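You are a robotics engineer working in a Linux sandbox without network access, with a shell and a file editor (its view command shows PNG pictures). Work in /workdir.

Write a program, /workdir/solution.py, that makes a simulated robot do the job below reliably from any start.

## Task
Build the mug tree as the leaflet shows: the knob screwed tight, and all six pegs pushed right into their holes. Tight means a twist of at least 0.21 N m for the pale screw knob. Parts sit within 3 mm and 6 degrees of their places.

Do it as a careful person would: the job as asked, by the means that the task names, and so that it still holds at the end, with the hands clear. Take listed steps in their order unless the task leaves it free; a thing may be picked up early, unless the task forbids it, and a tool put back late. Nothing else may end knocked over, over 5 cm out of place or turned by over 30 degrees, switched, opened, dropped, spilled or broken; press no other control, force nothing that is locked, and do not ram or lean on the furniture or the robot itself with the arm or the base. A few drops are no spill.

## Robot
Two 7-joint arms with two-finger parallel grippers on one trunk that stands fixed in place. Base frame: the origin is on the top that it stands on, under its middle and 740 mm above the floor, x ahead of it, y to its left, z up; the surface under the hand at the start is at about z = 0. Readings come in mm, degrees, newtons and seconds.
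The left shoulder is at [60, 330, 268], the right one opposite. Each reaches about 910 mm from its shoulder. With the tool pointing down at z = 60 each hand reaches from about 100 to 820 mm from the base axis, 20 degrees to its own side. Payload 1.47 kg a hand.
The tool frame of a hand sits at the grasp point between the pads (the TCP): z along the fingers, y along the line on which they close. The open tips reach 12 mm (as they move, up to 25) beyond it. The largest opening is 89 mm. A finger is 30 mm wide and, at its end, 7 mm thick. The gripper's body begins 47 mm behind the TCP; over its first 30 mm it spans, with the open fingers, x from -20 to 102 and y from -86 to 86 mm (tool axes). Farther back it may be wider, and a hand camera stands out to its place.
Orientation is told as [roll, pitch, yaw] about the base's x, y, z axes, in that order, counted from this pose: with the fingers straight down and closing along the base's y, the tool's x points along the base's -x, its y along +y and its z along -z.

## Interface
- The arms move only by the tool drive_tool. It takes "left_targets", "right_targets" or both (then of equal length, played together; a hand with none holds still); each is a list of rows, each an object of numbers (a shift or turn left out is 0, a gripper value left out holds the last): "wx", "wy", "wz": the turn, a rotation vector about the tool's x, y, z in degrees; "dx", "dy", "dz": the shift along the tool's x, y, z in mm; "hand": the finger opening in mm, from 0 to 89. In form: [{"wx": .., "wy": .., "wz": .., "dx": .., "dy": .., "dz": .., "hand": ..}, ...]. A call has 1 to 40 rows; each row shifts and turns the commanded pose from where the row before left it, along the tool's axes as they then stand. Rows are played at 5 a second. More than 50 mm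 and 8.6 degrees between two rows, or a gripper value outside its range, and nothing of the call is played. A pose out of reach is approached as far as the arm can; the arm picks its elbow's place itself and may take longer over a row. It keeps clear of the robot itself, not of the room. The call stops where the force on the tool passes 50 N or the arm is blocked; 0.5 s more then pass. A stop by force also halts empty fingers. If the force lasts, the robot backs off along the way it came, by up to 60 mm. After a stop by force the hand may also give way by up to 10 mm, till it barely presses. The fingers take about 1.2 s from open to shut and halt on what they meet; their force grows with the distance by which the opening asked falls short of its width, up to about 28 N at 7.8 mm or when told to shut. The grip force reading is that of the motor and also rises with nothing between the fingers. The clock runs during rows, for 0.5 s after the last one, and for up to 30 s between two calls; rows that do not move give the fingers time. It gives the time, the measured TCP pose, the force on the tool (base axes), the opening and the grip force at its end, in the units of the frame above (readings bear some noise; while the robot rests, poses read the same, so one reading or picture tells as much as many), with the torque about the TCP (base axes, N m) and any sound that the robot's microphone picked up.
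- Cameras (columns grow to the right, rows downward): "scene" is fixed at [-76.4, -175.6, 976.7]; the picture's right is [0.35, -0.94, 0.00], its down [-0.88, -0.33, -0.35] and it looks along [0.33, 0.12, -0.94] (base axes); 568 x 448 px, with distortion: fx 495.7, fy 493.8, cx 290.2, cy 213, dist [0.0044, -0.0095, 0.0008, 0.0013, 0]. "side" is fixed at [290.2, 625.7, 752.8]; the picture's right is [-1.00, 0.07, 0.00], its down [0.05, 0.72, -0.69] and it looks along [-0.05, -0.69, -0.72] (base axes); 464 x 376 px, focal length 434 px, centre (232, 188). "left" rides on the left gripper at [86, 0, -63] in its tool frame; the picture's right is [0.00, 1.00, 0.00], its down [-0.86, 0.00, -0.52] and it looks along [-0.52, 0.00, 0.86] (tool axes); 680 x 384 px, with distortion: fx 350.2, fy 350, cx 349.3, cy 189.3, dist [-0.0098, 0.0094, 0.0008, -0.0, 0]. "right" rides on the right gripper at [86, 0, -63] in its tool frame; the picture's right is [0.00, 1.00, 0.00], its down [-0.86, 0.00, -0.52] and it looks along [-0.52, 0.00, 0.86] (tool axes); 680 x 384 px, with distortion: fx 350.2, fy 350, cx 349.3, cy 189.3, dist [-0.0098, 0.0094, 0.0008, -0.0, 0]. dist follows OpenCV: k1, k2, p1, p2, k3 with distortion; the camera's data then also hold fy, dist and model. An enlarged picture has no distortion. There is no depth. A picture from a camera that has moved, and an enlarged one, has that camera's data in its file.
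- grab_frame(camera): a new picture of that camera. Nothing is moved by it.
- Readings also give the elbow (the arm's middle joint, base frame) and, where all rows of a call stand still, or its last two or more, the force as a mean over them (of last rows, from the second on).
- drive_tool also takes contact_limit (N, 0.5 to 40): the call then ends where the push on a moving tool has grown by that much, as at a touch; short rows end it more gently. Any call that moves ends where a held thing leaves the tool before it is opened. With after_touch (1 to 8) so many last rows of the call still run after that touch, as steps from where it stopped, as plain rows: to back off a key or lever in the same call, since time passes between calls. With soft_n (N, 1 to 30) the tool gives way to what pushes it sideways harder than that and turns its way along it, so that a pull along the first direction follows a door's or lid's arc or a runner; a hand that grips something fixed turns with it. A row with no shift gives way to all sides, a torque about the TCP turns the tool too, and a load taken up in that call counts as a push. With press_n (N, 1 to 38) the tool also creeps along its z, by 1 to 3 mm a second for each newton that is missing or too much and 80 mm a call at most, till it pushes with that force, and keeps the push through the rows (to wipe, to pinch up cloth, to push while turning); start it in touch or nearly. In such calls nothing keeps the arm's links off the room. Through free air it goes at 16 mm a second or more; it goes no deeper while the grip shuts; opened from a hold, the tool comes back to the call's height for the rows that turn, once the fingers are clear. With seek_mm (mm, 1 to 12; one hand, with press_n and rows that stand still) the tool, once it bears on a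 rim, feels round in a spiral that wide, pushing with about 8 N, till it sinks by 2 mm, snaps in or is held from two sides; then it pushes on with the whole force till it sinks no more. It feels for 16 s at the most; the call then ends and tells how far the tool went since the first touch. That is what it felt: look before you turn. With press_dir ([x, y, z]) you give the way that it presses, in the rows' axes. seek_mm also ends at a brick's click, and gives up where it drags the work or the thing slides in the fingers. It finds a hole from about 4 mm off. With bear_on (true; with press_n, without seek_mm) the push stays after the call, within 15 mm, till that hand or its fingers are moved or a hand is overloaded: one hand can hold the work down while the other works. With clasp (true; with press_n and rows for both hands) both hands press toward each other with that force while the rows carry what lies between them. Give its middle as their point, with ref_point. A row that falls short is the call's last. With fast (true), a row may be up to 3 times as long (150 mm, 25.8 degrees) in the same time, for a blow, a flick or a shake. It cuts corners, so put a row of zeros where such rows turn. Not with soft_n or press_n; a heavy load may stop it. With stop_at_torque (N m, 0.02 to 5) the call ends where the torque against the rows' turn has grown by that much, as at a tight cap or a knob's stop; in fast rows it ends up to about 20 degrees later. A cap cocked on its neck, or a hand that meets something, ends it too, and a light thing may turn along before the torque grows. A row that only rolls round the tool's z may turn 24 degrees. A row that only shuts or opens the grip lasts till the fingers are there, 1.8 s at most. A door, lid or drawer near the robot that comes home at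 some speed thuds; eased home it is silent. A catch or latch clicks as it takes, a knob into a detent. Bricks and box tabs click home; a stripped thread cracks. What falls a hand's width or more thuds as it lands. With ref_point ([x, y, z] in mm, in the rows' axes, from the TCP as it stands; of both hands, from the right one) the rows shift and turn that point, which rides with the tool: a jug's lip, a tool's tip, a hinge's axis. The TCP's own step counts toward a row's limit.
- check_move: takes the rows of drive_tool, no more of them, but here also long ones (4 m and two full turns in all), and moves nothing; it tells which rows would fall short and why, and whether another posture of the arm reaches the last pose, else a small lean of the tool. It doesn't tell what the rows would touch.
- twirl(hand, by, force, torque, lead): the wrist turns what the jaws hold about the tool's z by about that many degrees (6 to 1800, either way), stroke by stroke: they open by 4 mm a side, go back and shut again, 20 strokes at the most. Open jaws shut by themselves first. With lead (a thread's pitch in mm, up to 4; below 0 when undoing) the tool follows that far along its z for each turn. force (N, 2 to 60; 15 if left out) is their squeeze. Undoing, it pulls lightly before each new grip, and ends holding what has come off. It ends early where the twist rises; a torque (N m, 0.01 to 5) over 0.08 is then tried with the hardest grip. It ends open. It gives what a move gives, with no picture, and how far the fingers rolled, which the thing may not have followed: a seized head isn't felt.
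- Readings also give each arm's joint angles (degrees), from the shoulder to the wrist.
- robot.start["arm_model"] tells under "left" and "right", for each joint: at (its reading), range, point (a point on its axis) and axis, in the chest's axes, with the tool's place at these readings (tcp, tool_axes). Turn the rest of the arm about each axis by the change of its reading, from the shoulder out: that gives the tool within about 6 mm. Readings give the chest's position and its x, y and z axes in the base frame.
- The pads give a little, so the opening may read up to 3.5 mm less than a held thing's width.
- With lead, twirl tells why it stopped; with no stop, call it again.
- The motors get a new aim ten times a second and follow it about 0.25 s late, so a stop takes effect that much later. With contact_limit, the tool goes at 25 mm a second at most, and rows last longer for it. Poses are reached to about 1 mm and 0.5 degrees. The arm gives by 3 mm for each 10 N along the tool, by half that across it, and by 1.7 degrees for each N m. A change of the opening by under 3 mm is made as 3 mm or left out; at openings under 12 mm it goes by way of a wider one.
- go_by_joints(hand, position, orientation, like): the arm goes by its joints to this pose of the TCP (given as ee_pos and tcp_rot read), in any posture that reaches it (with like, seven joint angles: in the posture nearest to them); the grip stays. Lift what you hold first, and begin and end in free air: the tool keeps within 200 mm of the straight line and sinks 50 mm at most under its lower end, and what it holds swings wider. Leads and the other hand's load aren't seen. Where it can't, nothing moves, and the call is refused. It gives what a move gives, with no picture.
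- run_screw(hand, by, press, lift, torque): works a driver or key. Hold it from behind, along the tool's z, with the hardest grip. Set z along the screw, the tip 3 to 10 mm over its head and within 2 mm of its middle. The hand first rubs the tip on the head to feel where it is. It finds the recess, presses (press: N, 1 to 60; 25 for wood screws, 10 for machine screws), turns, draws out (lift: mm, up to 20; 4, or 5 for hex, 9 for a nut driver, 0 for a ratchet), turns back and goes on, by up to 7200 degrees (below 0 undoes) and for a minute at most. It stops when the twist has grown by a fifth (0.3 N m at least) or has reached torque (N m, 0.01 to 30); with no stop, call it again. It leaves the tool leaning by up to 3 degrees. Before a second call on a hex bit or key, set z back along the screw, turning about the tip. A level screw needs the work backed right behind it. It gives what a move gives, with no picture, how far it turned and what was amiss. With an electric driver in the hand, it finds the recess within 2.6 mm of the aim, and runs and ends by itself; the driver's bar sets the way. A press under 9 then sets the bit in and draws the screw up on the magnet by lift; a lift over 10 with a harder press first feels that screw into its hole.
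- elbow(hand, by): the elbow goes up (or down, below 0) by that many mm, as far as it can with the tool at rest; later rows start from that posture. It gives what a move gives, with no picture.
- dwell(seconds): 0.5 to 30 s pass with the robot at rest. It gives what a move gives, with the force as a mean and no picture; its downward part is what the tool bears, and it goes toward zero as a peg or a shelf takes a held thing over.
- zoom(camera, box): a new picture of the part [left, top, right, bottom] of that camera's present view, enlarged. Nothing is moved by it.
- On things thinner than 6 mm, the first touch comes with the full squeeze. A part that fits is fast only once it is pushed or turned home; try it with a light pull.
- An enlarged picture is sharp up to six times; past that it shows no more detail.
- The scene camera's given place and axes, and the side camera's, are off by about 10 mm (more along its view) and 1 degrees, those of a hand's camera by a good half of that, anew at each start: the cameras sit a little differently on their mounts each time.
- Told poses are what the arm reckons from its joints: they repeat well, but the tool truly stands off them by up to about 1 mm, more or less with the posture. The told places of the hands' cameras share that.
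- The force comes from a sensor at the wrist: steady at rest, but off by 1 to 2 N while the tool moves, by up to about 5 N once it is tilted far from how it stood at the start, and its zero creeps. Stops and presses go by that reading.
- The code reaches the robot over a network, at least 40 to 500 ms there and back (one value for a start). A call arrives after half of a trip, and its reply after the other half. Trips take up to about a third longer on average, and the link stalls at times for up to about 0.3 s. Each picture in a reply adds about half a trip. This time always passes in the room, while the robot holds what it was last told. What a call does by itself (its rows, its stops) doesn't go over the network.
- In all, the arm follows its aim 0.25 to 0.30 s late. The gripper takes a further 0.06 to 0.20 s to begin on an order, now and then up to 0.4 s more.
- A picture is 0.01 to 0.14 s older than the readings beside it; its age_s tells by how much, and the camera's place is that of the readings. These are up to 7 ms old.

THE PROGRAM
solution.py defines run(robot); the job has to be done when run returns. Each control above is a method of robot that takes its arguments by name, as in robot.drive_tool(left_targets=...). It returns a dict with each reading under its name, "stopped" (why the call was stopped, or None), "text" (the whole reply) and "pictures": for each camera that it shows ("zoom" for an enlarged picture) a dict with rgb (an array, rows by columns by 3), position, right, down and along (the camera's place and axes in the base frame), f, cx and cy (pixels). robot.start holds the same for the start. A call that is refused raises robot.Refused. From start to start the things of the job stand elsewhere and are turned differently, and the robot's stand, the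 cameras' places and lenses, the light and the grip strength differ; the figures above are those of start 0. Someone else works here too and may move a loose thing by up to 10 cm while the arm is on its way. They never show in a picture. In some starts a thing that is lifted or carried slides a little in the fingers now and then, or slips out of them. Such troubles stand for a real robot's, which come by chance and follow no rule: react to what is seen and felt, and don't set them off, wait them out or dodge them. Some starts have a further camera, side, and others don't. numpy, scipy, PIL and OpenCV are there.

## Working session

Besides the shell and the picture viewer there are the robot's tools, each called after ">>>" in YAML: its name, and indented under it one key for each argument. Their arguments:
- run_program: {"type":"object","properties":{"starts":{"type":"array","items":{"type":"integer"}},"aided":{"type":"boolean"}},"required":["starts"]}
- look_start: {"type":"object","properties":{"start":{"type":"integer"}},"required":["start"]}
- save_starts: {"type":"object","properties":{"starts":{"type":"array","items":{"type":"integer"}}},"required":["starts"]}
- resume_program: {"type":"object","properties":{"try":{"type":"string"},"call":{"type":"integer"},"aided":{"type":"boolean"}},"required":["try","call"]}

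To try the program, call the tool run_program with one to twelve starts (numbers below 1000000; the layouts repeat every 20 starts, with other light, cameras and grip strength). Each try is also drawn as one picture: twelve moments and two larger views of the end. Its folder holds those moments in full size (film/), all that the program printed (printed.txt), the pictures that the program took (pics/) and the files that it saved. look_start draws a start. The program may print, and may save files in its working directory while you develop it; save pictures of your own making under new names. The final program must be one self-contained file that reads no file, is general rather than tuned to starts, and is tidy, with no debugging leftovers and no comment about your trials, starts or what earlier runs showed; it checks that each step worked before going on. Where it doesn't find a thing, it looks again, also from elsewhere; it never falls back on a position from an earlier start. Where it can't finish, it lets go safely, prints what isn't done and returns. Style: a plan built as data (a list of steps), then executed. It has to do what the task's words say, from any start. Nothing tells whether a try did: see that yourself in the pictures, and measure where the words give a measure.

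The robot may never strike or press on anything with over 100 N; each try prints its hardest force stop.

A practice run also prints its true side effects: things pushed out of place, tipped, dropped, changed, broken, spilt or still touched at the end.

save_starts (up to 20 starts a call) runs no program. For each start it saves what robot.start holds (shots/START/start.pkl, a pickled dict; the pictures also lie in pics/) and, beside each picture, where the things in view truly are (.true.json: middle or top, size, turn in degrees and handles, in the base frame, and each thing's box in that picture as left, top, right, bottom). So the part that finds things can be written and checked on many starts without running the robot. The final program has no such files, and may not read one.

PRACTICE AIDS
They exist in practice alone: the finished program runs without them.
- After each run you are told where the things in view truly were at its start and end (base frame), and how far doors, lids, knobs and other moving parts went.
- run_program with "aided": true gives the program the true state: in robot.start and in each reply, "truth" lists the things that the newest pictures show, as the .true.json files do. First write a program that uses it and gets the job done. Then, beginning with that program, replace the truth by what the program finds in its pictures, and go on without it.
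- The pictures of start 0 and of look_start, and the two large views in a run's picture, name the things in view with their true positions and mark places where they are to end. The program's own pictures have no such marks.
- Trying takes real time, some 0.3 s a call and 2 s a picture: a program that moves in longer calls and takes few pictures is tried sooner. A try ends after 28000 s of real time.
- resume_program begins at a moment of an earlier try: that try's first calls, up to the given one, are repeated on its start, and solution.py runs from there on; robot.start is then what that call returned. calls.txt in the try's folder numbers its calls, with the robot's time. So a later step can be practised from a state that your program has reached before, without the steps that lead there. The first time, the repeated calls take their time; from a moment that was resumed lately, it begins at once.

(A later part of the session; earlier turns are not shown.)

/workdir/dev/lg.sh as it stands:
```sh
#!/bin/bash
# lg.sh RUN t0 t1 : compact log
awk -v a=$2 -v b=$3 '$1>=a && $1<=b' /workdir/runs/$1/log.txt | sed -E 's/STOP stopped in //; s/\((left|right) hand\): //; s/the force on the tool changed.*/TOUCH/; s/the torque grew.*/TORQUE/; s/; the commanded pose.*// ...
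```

```bash
cd /workdir && T=1 W=250 dev/lg.sh 020_start44 34 400 | grep -v "fit#.*measure_holes" | sed -E "s/\('(foot|mallet)'[^)]*\),?//g" | cut -c1-200
```

```text
 34.3 r survey>views_from_above>travel n7 p[309.2 -350. 410.3] F[0.2 0.4 0.3] tw-0.01 o88.8 
 34.3 PIC 6 right survey>views_from_above>look []
 34.3 MOUNT [5.2 3.1 11.1] [0.2 0. 0.1] 0.75
 34.3 fit#0 place_foot>find_foot>settle v[1, 2, 3, 4, 5, 6] ['foot'] d[-3.9 0.4 0.] r[0. 0. 0.] -> [228.1 129.4 0.] yaw0.0 ag0.70 n282
 34.3 fit#1 place_foot>find_foot>settle v[1, 2, 3, 4, 5, 6] ['foot'] d[3.5 -7.2 0.] r[0. 0. 0.] -> [690.5 -627.2 0.] yaw0.0 ag0.36 n83
 34.3 STOCK foot [228.1 129.4] [('peg', 230, -118, 56, 0), ('peg', 204, -79, 56, 0), ('peg', 218, -13, 56, 0), ('peg', 270, -93, 56, 0), ('peg', 244, -52, 56, 0), ('peg', 178, -39, 56, 0), ('spacer', 
 34.3 ===== lower hub onto the rod
 40.6 r grasp_options>park>travel n4 p[319.5 -429.9 410.3] F[0.2 -0.1 -0.1] tw-0.01 o88.8 
 46.1 l take>go>travel n14 p[534. 158.3 114.6] F[0.1 0.6 1.3] tw0.01 o81.6 
 46.1 PIC 7 left fetch>take>look []
 46.1 fit#2 inspect>confirm>settle v[7] ['hub'] d[-0.7 -1.3 0.] r[0. 0. 0.] -> [491.9 199.9 0.] yaw4.5 ag0.80 n151
 48.1 l take>steer n3 p[521.6 171.3 86.] F[0.2 0.5 1.3] tw0.01 o81.6 
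 51.0 l take>steer n3 c5 p[499.2 192.2 42.6] F[-0.1 0.6 1.3] tw0.01 o81.6 
 52.2 l take>steer n2 c5 p[495.8 196.2 35.8] F[0.1 0.8 1.3] tw0.03 o81.6 
 52.2 PIC 8 left fetch>take>look []
 52.2 fit#3 take>confirm>settle v[8] ['hub'] d[-1.5 1. 0.] r[0. 0. 0.] -> [490.4 200.9 0.] yaw4.5 ag0.96 n91
 54.9 l fetch>take>set_fingers n1 p[495.9 196. 35.7] F[0.1 0.6 1.3] tw0.02 o58.0 
 56.7 l fetch>take n5 p[495.3 195.8 65.4] F[-0.1 0.8 0.4] tw0.02 o58.0 
 58.1 l fetch>take n3 p[495.2 196. 125.7] F[0.2 0.9 0.4] tw0.02 o58.0 
 61.9 l thread>go>travel n12 p[242.2 91.1 342.5] F[0.7 0.3 0.4] tw0.01 o58.0 
 61.9 PIC 9 left stack>thread>look [('hub',236,90,331,179,0)]
 64.0 l stack>thread n4 p[227.4 170.2 341.9] F[0.6 0.2 0.5] tw0.02 o58.0 
 64.0 PIC 10 left stack>thread>look [('hub',221,169,331,180,0)]
 64.0 fit#4 stack>thread>measure_load v[9, 10] ['hub'] d[0.2 -0.2 0.9] r[0.1 0.1 -0.1] -> [14.6 -0.2 34.3] yaw-54.9 ag0.98 n124
 64.0 fit#5 stack>thread>measure_load v[9, 10] ['hub'] d[0.4 -0.2 0.8] r[0.4 0.9 -0.3] -> [15.1 -0.3 34.] yaw-55.3 ag0.98 n122
 64.0 fit#9 stack>thread>measure_tree v[9, 10] ['rod'] d[-0.6 -2.1 0.1] r[0. 0. 0.] -> [227.6 127.3 0.1] yaw0.0 ag0.97 n218
 66.2 l thread>steer n3 p[235.3 127.5 340.2] F[0.6 0.5 0.7] tw0.01 o58.0 
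 67.2 l thread>steer n1 p[235.7 128.9 328.6] F[0.4 0.4 0.5] tw0.01 o58.0 
 68.2 l thread>steer n1 p[235.1 128. 321.6] F[0.2 0.1 1.1] tw0.01 o58.0 
 70.0 l thread>sink n5 c8 p[234.7 128.2 307.3] F[-1. 1.3 1.6] tw0.02 o58.0 
 78.2 l thread>sink n20 c8 p[234. 127.6 133.8] F[0.7 1. 2.1] tw0.00 o58.0 row 20 TOUCH
 79.6 l stack>release>set_fingers n1 p[234. 127.6 133.8] F[0.7 0.4 1.5] tw0.01 o82.0 
 81.6 l stack n6 p[338.1 147.1 158.7] F[0.4 0.4 1.4] tw0.00 o82.0 
 81.6 PIC 11 left stack>look [('hub',228,127,123,-180,0)]
 81.6 fit#10 stack v[11] ['hub'] d[0.9 -0.3 0.2] r[0. 0. 0.] -> [228.5 127. 98.2] yaw60.1 ag1.00 n125
 81.6 fit#11 stack>measure_hub v[11] ['hub'] d[0.9 -0.3 0.2] r[0. 0. 0.] -> [228.5 127. 98.2] yaw60.1 ag0.97 n130
 81.6 ===== long spacer onto the rod
 86.6 l grasp_options>park>travel n11 p[320.6 429.4 409.4] F[-0.3 0.1 0.6] tw-0.00 o82.0 
 92.6 l take>go>travel n15 p[481.7 69.9 115.8] F[0.3 0.1 0.7] tw-0.01 o60.0 
 92.6 PIC 12 left fetch>take>look [('hub',228,127,123,-180,0)]
 92.6 fit#15 inspect>confirm>settle v[12] ['spacer'] d[-0.5 -1.7 0.] r[0. 0. 0.] -> [464.7 8.6 0.] yaw0.0 ag0.99 n164
 94.7 l take>steer n3 p[475.7 49.4 87.7] F[0.3 0.4 0.8] tw-0.00 o60.0 
 97.6 l take>steer n3 c5 p[468.2 20.5 46.4] F[0.2 0.5 0.8] tw-0.01 o60.0 
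 99.0 l take>steer n3 c5 p[466.2 14.5 37.8] F[0.5 0.2 1.] tw-0.00 o59.5 
 99.0 PIC 13 left fetch>take>look [('hub',228,127,123,-180,0),]
 99.0 fit#16 take>confirm>settle v[13] ['spacer'] d[-0.1 -1.1 0.] r[0. 0. 0.] -> [464.7 7.5 0.] yaw0.0 ag0.98 n121
 101.2 l fetch>take>set_fingers n1 p[466.1 14.8 37.7] F[0.3 0.3 1.] tw-0.01 o35.5 
 103.0 l fetch>take n5 p[466.4 14.7 67.5] F[0.2 0.3 0.2] tw-0.01 o35.5 
 105.2 l fetch>take n3 p[466.3 14.3 126.4] F[0.3 0.3 0.1] tw-0.01 o35.5 
 108.4 l thread>go>travel n9 p[257. 97.9 343.1] F[0.5 0. 0.8] tw-0.00 o35.5 
 108.4 PIC 14 left stack>thread>look [('hub',228,127,123,-180,0),('spacer',252,95,331,54,0)]
 110.4 l stack>thread n4 p[211. 163.2 343.8] F[0.8 0.4 1.] tw0.00 o35.5 
 110.4 PIC 15 left stack>thread>look [('hub',228,127,123,-180,0),('spacer',205,160,332,54,0)]
 110.4 fit#17 stack>thread>measure_load v[14, 15] ['spacer'] d[-0.2 -0.2 0.6] r[0.1 0. -0.] -> [15.4 -0.1 35.7] yaw77.9 ag0.89 n152
 110.4 fit#18 stack>thread>measure_load v[14, 15] ['spacer'] d[-0.2 -0.2 0.7] r[0.1 1. -0.1] -> [15.7 -0.1 35.6] yaw78.0 ag0.90 n154
 110.4 fit#19 stack>thread>measure_tree v[14, 15] ['rod', 'hub'] d[1. -0.8 0.4] r[0. 0. 0.] -> [228.5 126.5 0.4] yaw0.0 ag0.90 n212
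 112.4 l thread>steer n3 p[234.8 130.8 340.9] F[0.3 0.4 0.9] tw-0.00 o35.5 
 113.4 l thread>steer n1 p[235.3 130.9 330.] F[0.3 0.2 1.] tw-0.00 o35.5 
 114.4 l thread>steer n1 p[235.4 131.1 322.9] F[0.5 0.4 1.1] tw-0.01 o35.5 
 116.2 l thread>sink n5 c8 p[234.6 130.8 317.] F[-1.4 -0.4 1.8] tw0.00 o35.5 row 5 TOUCH
 117.2 l stack>thread n1 p[235.2 131. 325.3] F[0.8 0.3 1.4] tw0.00 o35.5 
 118.2 l thread>steer n1 p[233.9 130.3 323.1] F[0.7 0.3 0.9] tw-0.00 o35.5 
 120.0 l thread>sink n5 c8 p[233.7 130.3 309.1] F[0.8 0.2 1.1] tw-0.00 o35.5 
 126.1 l thread>sink n15 c8 p[234.2 129.7 185.8] F[-0.2 0.7 2.6] tw0.02 o35.5 row 15 TOUCH
 127.5 l stack>release>set_fingers n1 p[235.5 130.2 185.8] F[0.5 0.2 1.6] tw-0.01 o59.5 
 129.5 l stack n6 p[320.9 190.8 211.5] F[0.4 0.2 1.] tw-0.00 o59.5 
 129.5 PIC 16 left stack>look [('hub',229,126,123,-179,0),('spacer',229,126,174,54,0)]
 129.5 fit#20 stack v[16] ['spacer'] d[0.4 0.2 0.4] r[0. 0. 0.] -> [228.9 126.7 148.4] yaw-39.9 ag0.99 n156
 129.5 ===== upper hub onto the rod, its holes between the lower ones
 133.1 l grasp_options>park>travel n9 p[320.2 430.4 411.6] F[0.1 0.1 0.1] tw-0.00 o59.5 
 138.1 l take>go>travel n11 p[415.1 178.5 113.1] F[0.3 0.3 1.1] tw0.00 o81.6 
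 138.1 PIC 17 left fetch>take>look [('hub',229,126,123,-179,0),('spacer',229,126,174,54,0)]
 138.1 fit#21 inspect>confirm>settle v[17] ['hub'] d[-1.2 -1.4 0.] r[0. 0. 0.] -> [383.1 124.3 0.] yaw-21.0 ag0.98 n129
 140.1 l take>steer n3 p[403.9 159.8 86.3] F[0.7 0.1 1.2] tw-0.00 o81.6 
 142.9 l take>steer n3 c5 p[388.6 133.6 42.9] F[0.7 0.1 1.3] tw-0.01 o81.1 
 144.1 l take>steer n2 c5 p[385.4 128.7 35.6] F[0.6 0.2 1.1] tw0.00 o81.6 
 144.1 PIC 18 left fetch>take>look [('hub',229,126,123,-179,0),('spacer',229,126,174,54,0)]
 144.1 fit#22 take>confirm>settle v[18] ['hub'] d[0.1 -0.3 0.] r[0. 0. 0.] -> [383.3 124. 0.] yaw-25.5 ag0.87 n86
 146.8 l fetch>take>set_fingers n1 p[385.9 128.8 35.8] F[0.9 0.1 1.5] tw0.01 o57.6 
 148.6 l fetch>take n5 p[385.1 128.8 65.7] F[0.5 -0.1 0.] tw-0.01 o57.6 
 150.0 l fetch>take n3 p[385. 129.3 124.6] F[0.4 0.2 -0.2] tw-0.01 o57.6 
 154.7 l thread>go>travel n18 p[212. 91.2 341.5] F[0.2 0.6 0.7] tw0.02 o57.6 
 154.7 PIC 19 left stack>thread>look [('hub',229,126,123,-179,0),('hub',207,94,327,3,1),('spacer',229,126,174,54,0)]
 156.8 l stack>thread n4 p[256.1 157.3 342.] F[0.1 0.4 0.6] tw0.01 o57.6 
 156.8 PIC 20 left stack>thread>look [('hub',229,126,123,-179,0),('hub',251,160,327,3,1),('spacer',229,126,174,54,0)]
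 156.8 fit#23 stack>thread>measure_load v[19, 20] ['hub'] d[1.5 -0.1 4.2] r[0. 0. -0.] -> [17.6 -0.2 36.7] yaw86.3 ag0.98 n160
 156.8 fit#24 stack>thread>measure_load v[19, 20] ['hub'] d[0.4 -0.2 6.8] r[0.2 0.6 -0.1] -> [16.6 -0.3 39.1] yaw86.2 ag0.87 n168
 156.8 fit#28 stack>thread>measure_tree v[19, 20] ['rod', 'spacer'] d[-0.1 0.4 -0.4] r[0. 0. 0.] -> [228.4 126.9 -0.4] yaw0.0 ag0.99 n255
 159.0 l thread>steer n3 p[233.8 122.8 342.8] F[0.1 0.7 0.7] tw0.02 o57.6 
 160.0 l thread>steer n1 p[233.3 123.2 332.4] F[0.1 0.8 0.8] tw0.03 o57.6 
 161.0 l thread>steer n1 p[233.8 123. 325.3] F[0.2 0.5 0.9] tw0.03 o57.6 
 162.8 l thread>sink n5 c8 p[233.4 122.7 311.2] F[0.5 0.5 0.9] tw0.02 o57.6 
 167.0 l thread>sink n9 c8 p[233.3 122.7 240.] F[0.1 0.9 2.1] tw-0.00 o57.6 row 9 TOUCH
 168.6 l stack>release>set_fingers n1 p[233.3 122.7 239.9] F[0.5 0.5 1.3] tw0.01 o82.0 
 170.5 l stack n6 p[318.4 60.7 264.8] F[0.5 0.4 1.2] tw0.01 o82.0 
 170.5 PIC 21 left stack>look [('hub',229,126,123,-179,0),('hub',229,126,225,1,0),('spacer',229,126,174,54,0)]
 170.5 fit#29 stack v[21] ['hub'] d[0.3 -0.8 0.3] r[0. 0. 0.] -> [228.6 126.1 200.3] yaw-119.1 ag0.98 n124
 170.5 fit#30 stack>measure_hub v[21] ['hub'] d[0.2 -0.8 0.3] r[0. 0. 0.] -> [228.6 126.1 200.3] yaw-119.1 ag0.97 n130
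 170.5 PIC 22 left stack>stagger_hubs>look [('hub',229,126,123,-179,0),('hub',229,126,225,1,0),('spacer',229,126,174,54,0)]
 170.5 fit#34 stack>stagger_hubs>measure_hub v[22] ['hub'] d[-0.4 -0.4 -0.2] r[0. 0. 0.] -> [228. 126.6 97.8] yaw60.8 ag0.99 n104
 170.5 PIC 23 left stack>stagger_hubs>look [('hub',229,126,123,-179,0),('hub',229,126,225,1,0),('spacer',229,126,174,54,0)]
 170.5 fit#38 stack>stagger_hubs>measure_hub v[23] ['hub'] d[0.1 -0.6 0.3] r[0. 0. 0.] -> [228.5 126.3 200.3] yaw-119.6 ag0.97 n131
 170.5 ===== short collar onto the rod
 176.0 l grasp_options>park>travel n11 p[321.4 430.6 409.4] F[0.3 -0.3 0.5] tw-0.00 o82.0 
 180.5 l take>go>travel n10 p[310.3 260.7 120.3] F[-0.3 0.5 0.3] tw-0.00 o60.0 
 180.5 PIC 24 left fetch>take>look [('hub',229,126,123,-179,0),('hub',229,126,225,1,0),('spacer',229,126,174,54,0)]
 180.5 fit#42 inspect>confirm>settle v[24] ['collar'] d[-0.4 -0.5 0.] r[0. 0. 0.] -> [309.9 260. 0.] yaw0.0 ag0.92 n109
 182.5 l take>steer n3 p[310.2 259.9 87.6] F[-0.1 0.3 0.9] tw-0.00 o60.0 
 185.3 l take>steer n3 c5 p[310.2 260. 35.9] F[0.1 0.2 0.5] tw-0.00 o60.0 
 186.7 l take>steer n3 c5 p[310.5 260.2 26.1] F[0. 0.3 0.6] tw0.01 o60.0 
 186.7 PIC 25 left fetch>take>look [('hub',229,126,123,-179,0),('hub',229,126,225,1,0),('spacer',229,126,174,54,0)]
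 186.7 fit#43 take>confirm>settle v[25] ['collar'] d[0.2 -0.6 0.] r[0. 0. 0.] -> [310.1 259.4 0.] yaw0.0 ag0.95 n122
 188.9 l fetch>take>set_fingers n1 p[310.2 260.3 26.] F[-0.2 0.3 0.9] tw0.01 o36.0 
 190.7 l fetch>take n5 p[309.8 260.6 55.8] F[0. 0.2 0.1] tw0.00 o36.0 
 192.1 l fetch>take n3 p[309.9 260.7 115.7] F[0. 0.2 -0.1] tw-0.00 o36.0 
 195.8 l thread>go>travel n10 p[221.8 166.7 331.6] F[0. 0.2 0.4] tw0.01 o36.0 
 195.8 PIC 26 left stack>thread>look [('hub',229,126,123,-179,0),('hub',229,126,225,1,0),('spacer',229,126,174,54,0),('collar',221,167,316,-38,0)]
 197.8 l stack>thread n4 p[235.7 87.6 332.3] F[0. 0. 0.3] tw-0.01 o36.0 
 197.8 PIC 27 left stack>thread>look [('hub',229,126,123,-179,0),('hub',229,126,225,1,0),('spacer',229,126,174,54,0),('collar',235,88,316,-38,0)]
 197.8 fit#44 stack>thread>measure_load v[26, 27] ['collar'] d[1.2 0. -1.2] r[-0. -0. 0.] -> [1.8 0.1 24.8] yaw-150.2 ag1.00 n176
 197.8 fit#45 stack>thread>measure_load v[26, 27] ['collar'] d[1.2 0. -1.2] r[-0. -1.1 -0.] -> [1.5 0.1 24.8] yaw-150.2 ag1.00 n180
 197.8 fit#46 stack>thread>measure_tree v[26, 27] ['rod', 'hub'] d[0.8 -0.7 0.] r[0. 0. 0.] -> [229.2 126.2 0.] yaw0.0 ag0.88 n343
 199.8 l thread>steer n3 p[231.3 127.3 326.9] F[0.1 0. 0.4] tw0.00 o36.0 
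 200.8 l thread>steer n1 p[231.3 126.6 317.6] F[0. 0.1 0.5] tw-0.00 o36.0 
 201.8 l thread>steer n1 p[230.6 126.3 309.4] F[-0.1 0.1 0.3] tw-0.00 o36.0 
 203.6 l thread>sink n5 c8 p[230.3 126.3 304.8] F[-0.5 0.3 0.8] tw-0.00 o36.0 row 5 TOUCH
 204.6 l stack>thread n1 p[230. 126.7 313.1] F[-0.1 0.3 0.] tw0.00 o36.0 
 205.6 l thread>steer n1 p[233.2 126. 309.7] F[-0.2 0.1 0.5] tw-0.01 o36.0 
 207.1 l thread>sink n5 c8 p[233. 125.8 306.7] F[-0.1 0.4 0.8] tw-0.00 o36.0 row 4 TOUCH
 208.1 l stack>thread n1 p[233.1 126.1 314.7] F[-0.3 0. 0.3] tw-0.01 o36.0 
 209.1 l thread>steer n1 p[229.5 126.3 309.6] F[0. 0.2 0.5] tw0.00 o36.0 
 210.9 l thread>sink n5 c8 p[229.6 126.2 296.1] F[0.1 0.4 0.4] tw-0.01 o36.0 
 212.9 l thread>sink n3 c8 p[229.9 126.3 276.] F[-0.4 0.2 1.3] tw-0.00 o36.0 row 3 TOUCH
 214.5 l stack>release>set_fingers n1 p[229.9 126.3 276.] F[-0.1 0. 0.7] tw-0.00 o59.5 
 216.5 l stack n6 p[229.8 126.6 365.6] F[0. 0.3 0.3] tw0.00 o59.5 
 216.5 PIC 28 left stack>look [('hub',229,126,123,-179,0),('hub',229,126,225,1,0),('spacer',229,126,174,54,0),('collar',228,126,260,-38,0)]
 216.5 fit#47 stack v[28] ['collar'] d[-0.5 -0.4 1.7] r[0. 0. 0.] -> [228.7 125.8 251.7] yaw-20.0 ag0.99 n86
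 216.5 ===== knob onto its thread
 220.6 l grasp_options>park>travel n12 p[320.4 430.2 409.8] F[-0.1 0.2 0.5] tw-0.01 o59.5 
 229.9 l take>go>travel n16 p[368.9 -78.4 115.1] F[-0.4 0.9 0.7] tw0.01 o54.4 
 229.9 PIC 29 left relocate>take>look [('hub',229,126,123,-179,0),('hub',229,126,225,1,0),('spacer',229,126,174,54,0),('collar',228,126,260,-38,0),]
 229.9 fit#48 take>inspect>settle v[29] ['knob'] d[0.2 -5.2 0.] r[0. 0. 2.5] -> [368.3 -59.2 15.7] yaw-172.2 ag0.79 n104
 229.9 fit#49 take>inspect>settle v[29] ['knob'] d[-0. -2.2 0.] r[0. 0. 2.2] -> [361.8 -8.6 15.7] yaw7.5 ag0.97 n106
 229.9 fit#50 inspect>confirm>settle v[29] ['knob'] d[-0. -2.2 0.] r[0. 0. 2.2] -> [361.8 -8.6 15.7] yaw7.5 ag0.97 n106
 231.8 l take>steer n3 p[369.2 -65.5 86.] F[-0.2 0.2 0.7] tw0.02 o54.4 
 234.7 l take>steer n3 c5 p[367.2 -44.3 39.] F[-0.3 0.4 0.8] tw0.02 o54.4 
 236.1 l take>steer n3 c5 p[365.3 -39.6 29.8] F[-0.1 0.6 0.8] tw0.02 o54.4 
 236.1 PIC 30 left relocate>take>look [('hub',229,126,123,-179,0),('hub',229,126,225,1,0),('spacer',229,126,174,54,0),('collar',228,126,260,-38,0)]
 236.1 fit#51 take>confirm>settle v[30] ['knob'] d[0.1 0.3 0.] r[0. 0. -1.4] -> [362.4 -8.2 15.7] yaw6.1 ag0.93 n87
 238.2 l relocate>take>set_fingers n1 p[365.2 -39.9 30.] F[-0.4 0.4 1.] tw0.01 o31.2 
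 240.0 l relocate>take n5 p[365.7 -40.2 60.] F[-0.2 0.4 0.4] tw0.01 o31.2 
 241.4 l relocate>take n3 p[365.8 -39.3 120.1] F[-0.3 0.6 0.3] tw0.03 o31.2 
 246.3 l set_down>go>travel n15 p[481. -71.5 82.] F[1.1 0.9 2.] tw-0.02 o31.2 
 246.3 PIC 31 left relocate>set_down>look [('hub',229,126,123,-179,0),('hub',229,126,225,1,0),('spacer',229,126,174,54,0),('collar',228,126,260,-38,0),]
 246.3 fit#52 relocate>set_down>measure_load v[31] ['knob'] d[0.1 0.1 0.6] r[-0. -0. -0.] -> [-22.7 -0.5 27.] yaw-84.5 ag1.00 n54
 246.3 fit#53 relocate>set_down>measure_load v[31] ['knob'] d[-0.4 0. 1.2] r[-0. -0.8 -0.1] -> [-23.3 -0.5 27.2] yaw-84.6 ag1.00 n54
 248.2 l set_down>steer n3 p[481.7 -69.7 46.] F[0.8 0.8 1.2] tw-0.02 o31.2 
 250.2 l set_down>steer n5 c3 p[481.3 -71. 31.7] F[0.7 0.6 2.9] tw-0.03 o31.2 row 5 TOUCH
 251.6 l set_down>release>set_fingers n1 p[481.4 -71. 31.7] F[0.8 0.7 2.4] tw-0.02 o54.8 
 253.2 l relocate>set_down n3 p[530.5 -30.5 60.7] F[1.2 0.6 2.4] tw-0.02 o54.8 
 259.3 l grasp_options>park>travel n20 p[322. 428.4 412.3] F[0.2 0. 0.] tw0.00 o54.8 
 264.1 r take>go>travel n13 p[469.8 -78.7 130.9] F[0.4 0.2 0.2] tw-0.01 o54.8 
 264.1 PIC 32 right fetch>take>look [('hub',229,126,123,-179,0),('hub',229,126,225,1,0),('spacer',229,126,174,54,0),('collar',228,126,260,-38,0),]
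 264.1 fit#54 inspect>confirm>settle v[32] ['knob'] d[-0.5 -0.3 0.] r[0. 0. 0.] -> [469.2 -80.7 0.] yaw-60.0 ag1.00 n90
 266.0 r take>steer n3 p[469.1 -81. 97.3] F[0. 0. 0.] tw-0.01 o54.8 
 268.9 r take>steer n3 c5 p[469.5 -80.5 45.2] F[0.4 0. 0.2] tw-0.00 o54.8 
 270.3 r take>steer n3 c5 p[469.3 -81. 35.3] F[0.3 0. 0.4] tw-0.00 o54.8 
 270.3 PIC 33 right fetch>take>look [('hub',229,126,123,-179,0),('hub',229,126,225,1,0),('spacer',229,126,174,54,0),('collar',228,126,260,-38,0),]
 270.3 fit#55 take>confirm>settle v[33] ['knob'] d[0.1 -0.6 0.] r[0. 0. 0.] -> [469.3 -81.2 0.] yaw-60.0 ag0.98 n95
 272.8 r fetch>take>set_fingers n1 p[469.2 -80.9 35.4] F[0.3 0.1 0.3] tw-0.01 o31.2 
 274.6 r fetch>take n5 p[468.9 -81. 65.4] F[0. -0.2 -0.1] tw-0.01 o31.2 
 275.9 r fetch>take n3 p[468.8 -80.8 125.1] F[0.1 -0.2 -0.1] tw-0.01 o31.2 
 281.0 r thread>go>travel n17 p[238.8 165. 342.9] F[0.3 0. -0.1] tw-0.01 o31.2 
 281.0 PIC 34 right start_knob>thread>look [('hub',229,126,123,-179,0),('hub',229,126,225,1,0),('spacer',229,126,174,54,0),('collar',228,126,260,-38,0),('knob',239,165,331,161,0)]
 282.9 r start_knob>thread n4 p[218.1 87.5 342.2] F[-0.1 -0.1 -0.1] tw0.01 o31.2 
 282.9 PIC 35 right start_knob>thread>look [('hub',229,126,123,-179,0),('hub',229,126,225,1,0),('spacer',229,126,174,54,0),('collar',228,126,260,-38,0),('knob',218,88,331,161,0)]
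 282.9 fit#56 start_knob>thread>measure_load v[34, 35] ['knob'] d[0.8 0.1 -0.7] r[-0. 0. -0.] -> [0.6 0.1 34.7] yaw104.8 ag1.00 n112
 282.9 fit#57 start_knob>thread>measure_load v[34, 35] ['knob'] d[0.7 0.1 -0.7] r[-0.1 0.2 0.] -> [0.6 0.1 34.7] yaw104.8 ag1.00 n114
 282.9 fit#58 start_knob>thread>measure_tree v[34, 35] ['rod', 'collar'] d[-0.8 -0.3 0.8] r[0. 0. 0.] -> [228.4 125.9 0.8] yaw0.0 ag0.99 n232
 285.1 r thread>steer n3 p[229.4 126.7 338.5] F[0.4 0.2 0.] tw-0.01 o31.2 
 286.1 r thread>steer n1 p[229.2 125. 326.6] F[0.1 0. 0.] tw-0.01 o31.2 
 287.1 r thread>steer n1 p[229.1 125. 319.7] F[0.1 0. 0.] tw-0.00 o31.2 
 288.6 r thread>sink n4 c8 p[229. 126.2 313.] F[0. -1.3 6.1] tw-0.00 o31.2 
 295.9 r start_knob n32 p[228.6 126.6 311.8] F[1.7 -1.2 7.1] tw0.01 o31.2 
 297.3 r start_knob n3 p[228.2 126.8 311.9] F[1.8 -0.5 -1.3] tw-0.03 o31.2 
 298.7 r start_knob>rest n3 p[228.1 126.9 312.1] F[1.6 -0.8 -2.2] tw-0.04 o31.2 
 299.9 r start_knob n2 p[228.6 126.4 311.9] F[1.7 -1.2 3.4] tw0.01 o31.2 
 301.2 r start_knob>rest n3 p[228.5 126.6 311.9] F[1.8 -2. 3.5] tw-0.01 o31.2 
 303.3 r start_knob>release>set_fingers n1 p[228.6 126.5 311.8] F[0.1 -0.2 0.2] tw-0.01 o54.4 
 303.3 ===== knob tight
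 303.3 PIC 36 right tighten_knob>over_knob>look [('hub',229,126,123,-179,0),('hub',229,126,225,1,0),('spacer',229,126,174,54,0),('collar',228,126,260,-38,0),('knob',228,126,301,-86,0)]
 303.3 fit#59 tighten_knob>over_knob>measure_tree v[36] ['hub', 'collar', 'knob'] d[0.2 0.7 -1.6] r[0. 0. 0.] -> [228.6 126.6 198.4] yaw-119.5 ag0.93 n255
 304.8 r tighten_knob>steer n1 p[227.6 126.9 311.8] F[0. -0.2 0.] tw-0.01 o54.4 
 310.4 l press_foot>go>travel n12 p[324.6 223.1 80.] F[1.1 0.7 2.3] tw-0.03 o59.5 
 314.1 l press_foot>steer n3 c5 p[277.7 176.5 51.9] F[1.2 0.8 2.4] tw-0.02 o59.5 
 315.7 l press_foot>steer n5 c4 p[279.4 176.7 42.5] F[1.6 1.2 4.1] tw-0.04 o60.0 row 5 TOUCH
 316.9 l tighten_knob>press_foot>bear_down n2 {'press_n': 20.0, 'press_dir': [-0.93, 0.0, 0.37], 'bear_on': True} p[279.4 176.4 42.2] F[2.6 2.5 17.2] tw0.03 o60.4 
 320.9 r tighten_knob>roll n15 p[227.4 126.6 312.] F[0. 0. 0.1] tw-0.02 o43.6 
 325.9 r tighten_knob>roll n15 t0.12 p[228.6 126.1 311.1] F[2.1 -4.9 3.5] tw0.01 o30.4 
 330.5 r tighten_knob>roll n15 p[228.1 126.6 310.6] F[0.3 0. 0.1] tw-0.02 o43.9 
 335.4 r tighten_knob>roll n15 t0.12 p[228.2 126.3 309.6] F[2.9 -1.5 1.7] tw0.02 o30.8 
 339.9 r tighten_knob>roll n15 p[227.8 126.6 309.2] F[0.3 0.2 0.2] tw-0.01 o44.4 
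 344.5 r tighten_knob>roll n15 t0.12 p[228.4 126.1 308.4] F[2.5 -1.2 2.] tw0.02 o31.2 
 348.7 r tighten_knob>roll n15 p[227.3 126.7 307.6] F[0.5 -0.1 0.4] tw-0.02 o43.6 
 352.9 r tighten_knob>roll n15 t0.12 p[228.4 126.2 306.7] F[1.6 -3.8 0.9] tw0.02 o30.4 
 357.5 r tighten_knob>roll n15 p[227.7 126.8 306.4] F[0.3 -0.2 0.2] tw-0.00 o43.9 
 363.2 r tighten_knob>roll n15 t0.12 p[228.3 126.2 305.4] F[2.8 -1.7 1.7] tw0.02 o30.8 
 367.4 r tighten_knob>roll n15 p[227.6 126.5 304.5] F[0.3 0.2 0.] tw-0.01 o44.4 
 373.1 r tighten_knob>roll n15 t0.12 p[228.4 126.1 303.7] F[2.9 -1.5 -0.2] tw0.02 o30.8 
 377.2 r tighten_knob>roll n15 p[227.4 126.8 303.4] F[0.1 -0.1 0.3] tw-0.01 o43.6 
 379.6 r tighten_knob>roll n15 t0.12 p[227.7 126.4 303.2] F[0.5 0.8 0.] tw-0.16 o30.0 row 5 TORQUE
 381.7 r tighten_knob>twist>roll n4 p[228.2 126.2 303.3] F[0.3 0.2 0.1] tw-0.00 o43.6 
 383.9 r tighten_knob>twist>roll n4 p[228.1 126.2 303.4] F[0.3 0.6 0.1] tw0.30 o30.8 
 385.4 r tighten_knob>twist>roll n4 p[228. 126.2 303.4] F[0.5 -0.4 0.3] tw0.29 o31.2 
 387.0 r tighten_knob>twist>roll n4 p[227.9 126.2 303.4] F[0.5 -0.1 0.1] tw0.26 o31.2 
 388.6 r tighten_knob>twist>roll n4 p[227.8 126.2 303.4] F[0.3 0.1 0.2] tw0.13 o30.8 
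 390.2 r tighten_knob>twist>roll n4 p[227.6 126.2 303.4] F[0.3 -0.5 0.3] tw0.22 o30.0 
 391.8 r tighten_knob>twist>roll n4 p[227.4 126.2 303.4] F[0.3 -0.4 0.1] tw0.39 o30.4 
 393.2 r tighten_knob>stand_off>set_fingers n1 p[227.5 126.1 303.4] F[0.2 0.2 0.3] tw-0.01 o54.8 
 394.7 r tighten_knob>stand_off n3 p[228.5 126. 373.5] F[0.5 0. 0.2] tw-0.01 o54.8 
 395.9 l tighten_knob>stand_off n2 p[278.4 175.7 54.8] F[0.8 0.8 2.4] tw-0.02 o59.5 
 397.3 l tighten_knob>stand_off n3 p[324.6 222.5 80.7] F[1. 0.9 1.9] tw-0.02 o59.5 
 397.3 ===== lower peg 1
```

```bash
cd /workdir && T=1 W=600 dev/lg.sh 020_start44 397 620 | grep -v "fit#.*measure_holes" | grep -v "fit#.*measure_peg" | sed -E "s/\('(foot|mallet|spacer|collar|knob|hub)'[^)]*\),?//g" | cut -c1-200
```

```text
 397.3 l tighten_knob>stand_off n3 p[324.6 222.5 80.7] F[1. 0.9 1.9] tw-0.02 o59.5 
 397.3 ===== lower peg 1
 402.1 r take_peg>park>travel n17 p[322.6 -430.2 409.7] F[0.4 -0.1 0.2] tw-0.01 o54.8 
 407.3 l reach_for_knob>go>travel n19 p[228.2 125.9 369.9] F[0. 0.6 -0.1] tw0.01 o54.8 
 407.3 PIC 37 left reach_for_knob>over_knob>look []
 407.3 fit#60 reach_for_knob>over_knob>measure_tree v[37] ['hub', 'collar', 'knob'] d[-0.2 -0.4 1.1] r[0. 0. 0.] -> [228.4 126.2 201.1] yaw-119.5 ag0.95 n250
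 408.8 l reach_for_knob>steer n1 p[229. 126.3 347.1] F[-0.1 0.3 0.6] tw0.01 o54.8 
 411.3 l reach_for_knob>steer n3 c5 p[228.3 126.4 305.1] F[0.1 0.5 0.2] tw0.01 o54.8 
 414.4 l present_hole>turn_tree>set_fingers n1 p[228.3 126.4 305.1] F[-0.3 0.4 0.2] tw0.02 o54.8 
 414.4 PIC 38 left turn_tree>over_knob>look []
 414.4 fit#61 turn_tree>over_knob>measure_tree v[38] ['hub', 'collar', 'knob'] d[0.1 -0.1 -0.1] r[0. 0. 0.] -> [228.6 126.1 199.9] yaw-119.5 ag1.00 n269
 416.0 l turn_tree>steer n1 p[228.3 126.4 305.1] F[-0.1 0.5 0.2] tw0.02 o54.8 
 417.5 l present_hole>turn_tree>set_fingers n1 p[228.2 126.1 305.2] F[-0.6 -1.3 0.9] tw-0.01 o30.4 
 418.8 l present_hole>turn_tree>bear_down n2 {'press_n': 12.0, 'press_dir': [-0.0, 0.0, 1.0], 'bear_on': True} p[228.2 126.1 305.2] F[-4.7 3.8 14.] tw0.02 o30.4 
 425.1 r take>go>travel n12 p[270.3 -92.2 168.9] F[0.4 0. 0.3] tw0.00 o30.0 
 425.1 PIC 39 right fetch>take>look []
 425.1 fit#62 inspect>confirm>settle v[39] ['peg'] d[-1.1 -0.5 0.] r[0. 0. 0.] -> [268.7 -93.2 8.] yaw0.0 ag0.86 n101
 427.0 r take>steer n3 p[268.9 -93.5 134.9] F[0.1 0. 0.2] tw-0.00 o30.0 
 429.9 r take>steer n3 c5 p[269. -93.7 83.5] F[0.2 -0.3 0.4] tw-0.00 o30.0 
 431.2 r take>steer n3 c5 p[268.9 -93.3 73.8] F[0.1 0. 0.2] tw-0.01 o30.0 
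 431.2 PIC 40 right fetch>take>look []
 431.2 fit#63 take>confirm>settle v[40] ['peg'] d[3.2 -1.4 0.] r[0. 0. 0.] -> [271.8 -94.6 8.] yaw0.0 ag1.00 n73
 433.4 r fetch>take>set_fingers n1 p[268.7 -93.2 73.8] F[0.2 0. 0.1] tw-0.01 o13.9 
 435.2 r fetch>take n5 p[268.3 -93.3 104.] F[0.2 -0.2 -0.1] tw-0.01 o13.9 
 436.6 r fetch>take n3 p[267.9 -93.1 164.1] F[0.2 0. -0.4] tw-0.01 o13.9 
 442.2 r fit_peg>go>travel n22 p[283.6 39.6 190.4] F[0. 0.4 0.1] tw0.01 o13.9 
 442.2 PIC 41 right fit_peg>sight_hole>look [('peg',275,51,178,1,51),]
 442.2 PIC 42 right fit_peg>sight_hole>look [('peg',276,51,179,1,51),]
 442.2 fit#76 fit_peg>sight_hole>measure_hub v[42] ['hub'] d[-0.6 0. -0.2] r[0. 0. 0.] -> [227.9 126.1 97.8] yaw60.3 ag1.00 n98
 444.5 r fit_peg>steer n1 p[279.2 45.1 184.9] F[0.2 0.4 0.4] tw0.01 o13.9 
 444.5 PIC 43 right fit_peg>sight_hole>look [('peg',271,56,173,1,50),]
 444.5 PIC 44 right fit_peg>sight_hole>look [('peg',271,56,173,1,50),]
 444.5 fit#92 fit_peg>sight_hole>measure_hub v[44] ['hub'] d[0.1 0.1 0.] r[0. 0. 0.] -> [228. 126.2 98.] yaw60.4 ag1.00 n93
 447.0 r push_in>steer n2 p[273.3 52.7 172.] F[0.2 0.2 0.1] tw0.02 o13.9 
 451.0 r fit_peg>push_in n16 c7 p[264.5 68.2 161.] F[1.6 -0.4 -0.1] tw0.02 o13.9 
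 452.6 r fit_peg>push_in n4 c13 p[261.9 73.1 156.3] F[0.3 -8.8 6.4] tw0.02 o13.9 
 454.4 r fit_peg>release>set_fingers n1 p[261.7 73. 156.4] F[0.1 0.4 0.4] tw0.01 o29.5 
 456.4 r fit_peg n6 p[290.9 26. 203.1] F[0. 0.3 0.2] tw0.01 o29.5 
 456.4 PIC 45 right fit_peg>look [('peg',254,84,144,2,51),]
 456.4 fit#96 fit_peg>measure_seated_peg v[45] ['peg'] d[-1.6 0.3 -3.] r[1.3 0.6 -0.2] -> [232.3 116.7 112.2] yaw-60.0 ag0.99 n101
 456.4 ===== lower peg 2
 462.8 r turn_tree>park>travel n14 p[322.9 -430.3 409.9] F[0.4 -0.2 0.] tw-0.01 o29.5 
 464.4 l present_hole>turn_tree>set_fingers n1 p[228.6 126. 298.9] F[-0.1 0.3 -0.1] tw0.02 o54.8 
 464.4 PIC 46 left turn_tree>over_knob>look [('peg',254,83,144,2,51),]
 464.4 fit#97 turn_tree>over_knob>measure_tree v[46] ['hub', 'collar', 'knob'] d[0.8 -0.2 -0.] r[0. 0. 0.] -> [228.8 126. 200.] yaw-119.7 ag0.99 n257
 465.9 l turn_tree>steer n1 p[229. 126.9 305.4] F[-0.2 0.1 -0.2] tw0.01 o54.8 
 467.7 l present_hole>turn_tree>roll n4 p[228.6 126.1 305.1] F[-0.5 0.3 0.1] tw0.01 o46.0 
 471.5 l present_hole>turn_tree>roll n8 p[228.5 126. 304.7] F[-0.5 1.4 0.] tw0.00 o31.2 
 474.2 l present_hole>turn_tree>roll n4 p[228.7 126.3 304.9] F[-0.1 0.1 0.] tw0.02 o45.6 
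 477.0 l present_hole>turn_tree>roll n8 p[229.1 126.1 304.4] F[-0.7 1.9 0.2] tw-0.01 o30.0 
 478.0 l present_hole>turn_tree>set_fingers n1 p[229. 125.9 304.4] F[-0.6 1.7 0.2] tw-0.01 o30.0 
 479.2 l present_hole>turn_tree>bear_down n2 {'press_n': 12.0, 'press_dir': [-0.01, -0.0, 1.0], 'bear_on': True} p[229.5 125.3 304.7] F[-4.3 4.7 14.1] tw0.02 o30.0 
 485.1 r take>go>travel n15 p[231.1 -118.7 169.5] F[0.3 0. 0.] tw-0.00 o29.5 
 485.1 PIC 47 right fetch>take>look [('peg',186,99,144,-80,52),]
 485.1 fit#98 inspect>confirm>settle v[47] ['peg'] d[-0.8 -1.4 0.] r[0. 0. 0.] -> [229.2 -119.5 8.] yaw0.0 ag0.89 n99
 487.2 r take>steer n3 p[229. -119.4 134.6] F[0.2 0. 0.] tw-0.01 o29.5 
 490.0 r take>steer n3 c5 p[229. -119.2 84.2] F[0.3 0.2 0.2] tw0.00 o29.5 
 491.8 r take>steer n3 c5 p[229.1 -119.8 72.9] F[0.2 0.1 0.1] tw-0.00 o29.5 
 491.8 PIC 48 right fetch>take>look [('peg',186,99,144,-80,52),]
 491.8 fit#99 take>confirm>settle v[48] ['peg'] d[-1.3 1.2 0.] r[0. 0. 0.] -> [227.9 -118.3 8.] yaw0.0 ag1.00 n74
 494.8 r fetch>take>set_fingers n1 p[229.2 -119.7 73.] F[0.2 0.2 0.] tw0.00 o13.9 
 496.6 r fetch>take n5 p[228.7 -120.6 103.1] F[0.5 0.2 0.1] tw0.00 o13.9 
 498.0 r fetch>take n3 p[229. -120.4 164.] F[0.1 0.1 -0.3] tw-0.01 o13.9 
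 502.9 r fit_peg>go>travel n19 p[307.8 61. 189.8] F[0.4 0.8 -0.1] tw0.00 o13.9 
 502.9 PIC 49 right fit_peg>sight_hole>look [('peg',297,70,179,-128,50),('peg',186,99,144,-80,52),]
 502.9 PIC 50 right fit_peg>sight_hole>look [('peg',297,70,179,-128,50),('peg',186,99,144,-80,52),]
 502.9 fit#112 fit_peg>sight_hole>measure_hub v[50] ['hub'] d[-1.5 -0.1 -0.4] r[0. 0. 0.] -> [227.3 125.9 97.6] yaw-40.0 ag0.99 n97
 505.7 r fit_peg>steer n3 p[312.6 82.9 184.5] F[0.4 0.5 0.1] tw0.00 o13.9 
 505.7 PIC 51 right fit_peg>sight_hole>look [('peg',300,89,173,-115,50),('peg',186,99,144,-80,52),]
 505.7 PIC 52 right fit_peg>sight_hole>look [('peg',300,89,173,-115,50),('peg',186,99,144,-80,52),]
 505.7 fit#128 fit_peg>sight_hole>measure_hub v[52] ['hub'] d[0.5 -0.1 -0.] r[0. 0. 0.] -> [227.7 125.8 98.] yaw-27.9 ag1.00 n96
 508.2 r push_in>steer n2 p[304.2 87. 172.] F[0.5 0.4 0.] tw-0.00 o13.9 
 512.2 r fit_peg>push_in n16 c7 p[288.3 95. 160.9] F[2.5 -0.3 -0.8] tw-0.00 o13.9 
 513.8 r fit_peg>push_in n4 c13 p[284.4 97.3 156.9] F[4.7 -8.6 7.] tw0.00 o13.9 
 515.6 r fit_peg>release>set_fingers n1 p[284.3 97.2 156.7] F[0.3 0.3 -0.2] tw-0.00 o29.5 
 517.6 r fit_peg n6 p[331.4 72.5 201.5] F[0.1 0.6 0.1] tw-0.02 o29.5 
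 517.6 PIC 53 right fit_peg>look [('peg',272,103,144,-111,52),('peg',186,99,144,-80,52),]
 517.6 fit#132 fit_peg>measure_seated_peg v[53] ['peg'] d[-0.9 -0.5 -3.] r[1. 1.8 -0.1] -> [236.7 120.2 112.6] yaw-27.9 ag0.99 n103
 517.6 ===== lower peg 3
 522.5 r take_peg>park>travel n15 p[322. -431.6 411.5] F[0.6 0. -0.2] tw-0.01 o29.5 
 524.7 l present_hole>turn_tree>set_fingers n1 p[228.3 125.8 297.1] F[-0.1 0.4 0.1] tw0.02 o54.8 
 524.7 PIC 54 left turn_tree>over_knob>look [('peg',272,103,143,-111,52),('peg',186,99,143,-80,52),]
 524.7 fit#133 turn_tree>over_knob>measure_tree v[54] ['hub', 'collar', 'knob'] d[0.6 0.1 -0.1] r[0. 0. 0.] -> [228.3 125.9 199.9] yaw152.3 ag0.99 n254
 526.3 l turn_tree>steer n1 p[229.1 125.7 305.3] F[-0.3 0.3 -0.1] tw0.02 o54.8 
 527.9 l present_hole>turn_tree>roll n3 p[228.8 126.1 304.9] F[-0.1 0.4 -0.3] tw0.01 o46.0 
 531.5 l present_hole>turn_tree>roll n7 p[228.3 125.8 304.5] F[0.3 1.2 -2.] tw0.03 o30.8 
 534.0 l present_hole>turn_tree>roll n3 p[228.5 125.9 304.7] F[-0.2 0.2 0.] tw0.02 o46.4 
 537.6 l present_hole>turn_tree>roll n7 p[228.7 125.9 304.7] F[0.4 -0.6 0.1] tw0.02 o30.4 
 540.2 l present_hole>turn_tree>roll n3 p[228.5 126.2 304.7] F[-0.2 0. 0.] tw0.02 o46.0 
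 543.0 l present_hole>turn_tree>roll n7 p[228.6 125.9 304.4] F[0.4 -0.9 0.] tw0.01 o30.4 
 544.8 l present_hole>turn_tree>set_fingers n1 p[228.5 125.9 304.4] F[0. -0.6 -2.] tw0.01 o30.4 
 546.0 l present_hole>turn_tree>bear_down n2 {'press_n': 12.0, 'press_dir': [-0.0, -0.0, 1.0], 'bear_on': True} p[228.9 125.4 304.1] F[-5.7 3.9 14.4] tw-0.01 o30.4 
 551.3 r take>go>travel n13 p[244.6 -53. 169.9] F[0.4 0.3 0.] tw0.01 o29.5 
 551.3 PIC 55 right fetch>take>look [('peg',185,101,143,127,52),('peg',228,175,143,158,52),]
 551.3 fit#134 inspect>confirm>settle v[55] ['peg'] d[-0.7 -2.2 0.] r[0. 0. 0.] -> [243. -54.3 8.] yaw0.0 ag0.92 n102
 553.2 r take>steer n3 p[243.1 -54.6 135.6] F[0.6 -0.1 0.3] tw-0.00 o29.5 
 556.1 r take>steer n3 c5 p[242.4 -54.7 83.3] F[0.4 -0.2 0.1] tw0.01 o29.5 
 557.3 r take>steer n2 c5 p[243.1 -53.3 73.5] F[0.7 0. 0.] tw0.01 o29.5 
 557.3 PIC 56 right fetch>take>look [('peg',185,101,143,127,52),('peg',228,175,143,158,52),]
 557.3 fit#135 take>confirm>settle v[56] ['peg'] d[-1.7 0.8 0.] r[0. 0. 0.] -> [241.3 -53.4 8.] yaw0.0 ag1.00 n73
 559.4 r fetch>take>set_fingers n1 p[243.2 -53.1 73.7] F[0.6 -0.2 0.] tw0.01 o13.9 
 561.2 r fetch>take n5 p[243.4 -53.4 103.9] F[0.6 -0.1 -0.2] tw0.00 o13.9 
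 562.6 r fetch>take n3 p[243.2 -53.9 163.5] F[0.5 -0.2 -0.5] tw0.00 o13.9 
 566.0 r fit_peg>go>travel n11 p[299. 50. 192.2] F[0.4 0.6 0.] tw-0.00 o13.9 
 566.0 PIC 57 right fit_peg>sight_hole>look [('peg',185,101,143,127,52),('peg',290,60,181,-169,49),('peg',228,175,143,158,52),]
 566.0 PIC 58 right fit_peg>sight_hole>look [('peg',185,101,143,127,52),('peg',289,60,181,-169,49),('peg',228,175,143,158,52),]
 566.0 fit#148 fit_peg>sight_hole>measure_hub v[58] ['hub'] d[0.1 -0.1 0.3] r[0. 0. 0.] -> [228.4 125.8 98.3] yaw-167.9 ag0.99 n95
 566.0 !!!!! Misjudged the peg and its hole are far out of line
 572.7 r turn_tree>park>travel n15 p[321.4 -431.7 410.9] F[0.8 0. -0.5] tw0.00 o13.9 
 574.9 l present_hole>turn_tree>set_fingers n1 p[228.9 126.3 294.7] F[-0.4 0.4 -0.1] tw0.02 o54.8 
 574.9 PIC 59 left turn_tree>over_knob>look [('peg',185,101,143,127,52),('peg',322,-431,393,-132,1),('peg',228,175,143,158,52),]
 574.9 fit#152 turn_tree>over_knob>measure_tree v[59] ['hub', 'collar', 'knob'] d[0.6 -0.6 -0.2] r[0. 0. 0.] -> [229. 125.2 199.8] yaw30.1 ag1.00 n249
 576.5 l turn_tree>steer n1 p[229. 124.9 305.9] F[-0.4 0.4 -0.3] tw0.01 o54.8 
 578.1 l present_hole>turn_tree>roll n2 p[228.7 124.9 305.3] F[-0.3 0.3 -0.1] tw0.02 o46.0 
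 580.3 l present_hole>turn_tree>roll n4 p[228.5 124.9 305.2] F[-1.6 -0.6 0.2] tw0.03 o30.8 
 581.3 l present_hole>turn_tree>set_fingers n1 p[228.4 124.8 305.2] F[-1.6 -0.4 0.4] tw0.00 o30.8 
 582.5 l present_hole>turn_tree>bear_down n2 {'press_n': 12.0, 'press_dir': [-0.0, -0.0, 1.0], 'bear_on': True} p[228.5 124.8 305.2] F[-4.5 4.2 13.5] tw0.06 o30.8 
 586.9 r fit_peg>go>travel n16 p[294.9 46.7 191.5] F[0.3 0.4 -0.5] tw0.00 o13.9 
 586.9 PIC 60 right fit_peg>sight_hole>look [('peg',180,115,144,108,52),('peg',286,57,180,-170,50),('peg',244,172,144,139,52),]
 586.9 PIC 61 right fit_peg>sight_hole>look [('peg',180,115,144,108,52),('peg',286,57,180,-170,50),('peg',244,172,144,139,52),]
 586.9 fit#165 fit_peg>sight_hole>measure_hub v[61] ['hub'] d[-1.3 -0.1 -0.2] r[0. 0. 0.] -> [227.6 125.1 97.8] yaw-170.2 ag1.00 n93
 589.5 r fit_peg>steer n2 p[290.1 54. 184.8] F[0.6 0.3 0.2] tw0.01 o13.9 
 589.5 PIC 62 right fit_peg>sight_hole>look [('peg',180,115,144,108,52),('peg',281,64,173,-170,50),('peg',244,172,144,139,52),]
 589.5 PIC 63 right fit_peg>sight_hole>look [('peg',180,115,144,108,52),('peg',281,64,173,-170,50),('peg',244,172,144,139,52),]
 589.5 fit#181 fit_peg>sight_hole>measure_hub v[63] ['hub'] d[-0.1 0.3 -0.2] r[0. 0. 0.] -> [227.5 125.5 97.8] yaw-169.4 ag1.00 n92
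 592.1 r push_in>steer n2 p[284.2 60.9 171.2] F[0.2 -0.2 -0.1] tw0.00 o13.9 
 596.3 r fit_peg>push_in n17 c7 p[273.3 75. 160.6] F[0.7 -0.9 -0.8] tw0.00 o13.9 
 597.8 r fit_peg>push_in n4 c13 p[273.4 75.3 160.] F[0.9 -0.9 -0.8] tw0.01 o13.9 row 4 TOUCH
 599.3 r fit_peg>push_in n5 c13 p[272.5 76.6 158.7] F[0.5 -0.2 -0.4] tw0.01 o13.9 row 4 TOUCH
 601.8 r fit_peg>push_in n8 p[296. 49.8 188.6] F[0.8 0. -0.2] tw0.00 o13.9 
 601.8 PIC 64 right fit_peg>sight_hole>look [('peg',180,115,143,108,52),('peg',287,60,177,-165,49),('peg',244,172,143,139,52),]
 601.8 PIC 65 right fit_peg>sight_hole>look [('peg',180,115,143,108,52),('peg',287,60,177,-165,49),('peg',244,172,143,139,52),]
 601.8 fit#197 fit_peg>sight_hole>measure_hub v[65] ['hub'] d[0.5 -0.4 -0.] r[0. 0. 0.] -> [228. 125. 98.] yaw-169.1 ag1.00 n96
 604.1 r fit_peg>steer n1 p[290.5 54.3 184.1] F[0.2 0.1 -0.1] tw0.01 o13.9 
 604.1 PIC 66 right fit_peg>sight_hole>look [('peg',180,115,143,108,52),('peg',281,64,173,-165,50),('peg',244,172,143,139,52),]
 604.1 PIC 67 right fit_peg>sight_hole>look [('peg',180,115,143,108,52),('peg',281,64,173,-165,50),('peg',244,172,143,139,52),]
 604.1 fit#213 fit_peg>sight_hole>measure_hub v[67] ['hub'] d[-0.4 0.2 -0.2] r[0. 0. 0.] -> [227.6 125.2 97.8] yaw-169.2 ag0.99 n93
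 606.6 r push_in>steer n2 p[285.2 60.2 169.5] F[0.8 0.4 0.3] tw0.01 o13.9 
 610.8 r fit_peg>push_in n17 c7 p[273.9 74.8 159.8] F[0.2 -0.2 0.] tw0.01 o13.9 
 612.9 r fit_peg>push_in n5 c13 p[270.4 78.8 155.3] F[0.9 -0.2 0.6] tw0.01 o13.9 row 5 TOUCH
 614.3 r fit_peg>release>set_fingers n1 p[270.4 78.8 155.2] F[0.8 0. 0.1] tw0.01 o30.0 
 616.3 r fit_peg n6 p[308.8 34.1 203.3] F[0.4 0.3 -0.1] tw-0.01 o30.0 
 616.3 PIC 68 right fit_peg>look [('peg',180,115,143,108,52),('peg',261,88,143,-161,52),('peg',244,172,143,139,52),]
 616.3 fit#217 fit_peg>measure_seated_peg v[68] ['peg'] d[-0.6 -0.4 -3.] r[1.4 1.4 0.1] -> [234.1 116.3 112.5] yaw-49.2 ag0.99 n102
 616.3 ===== upper peg 1
```

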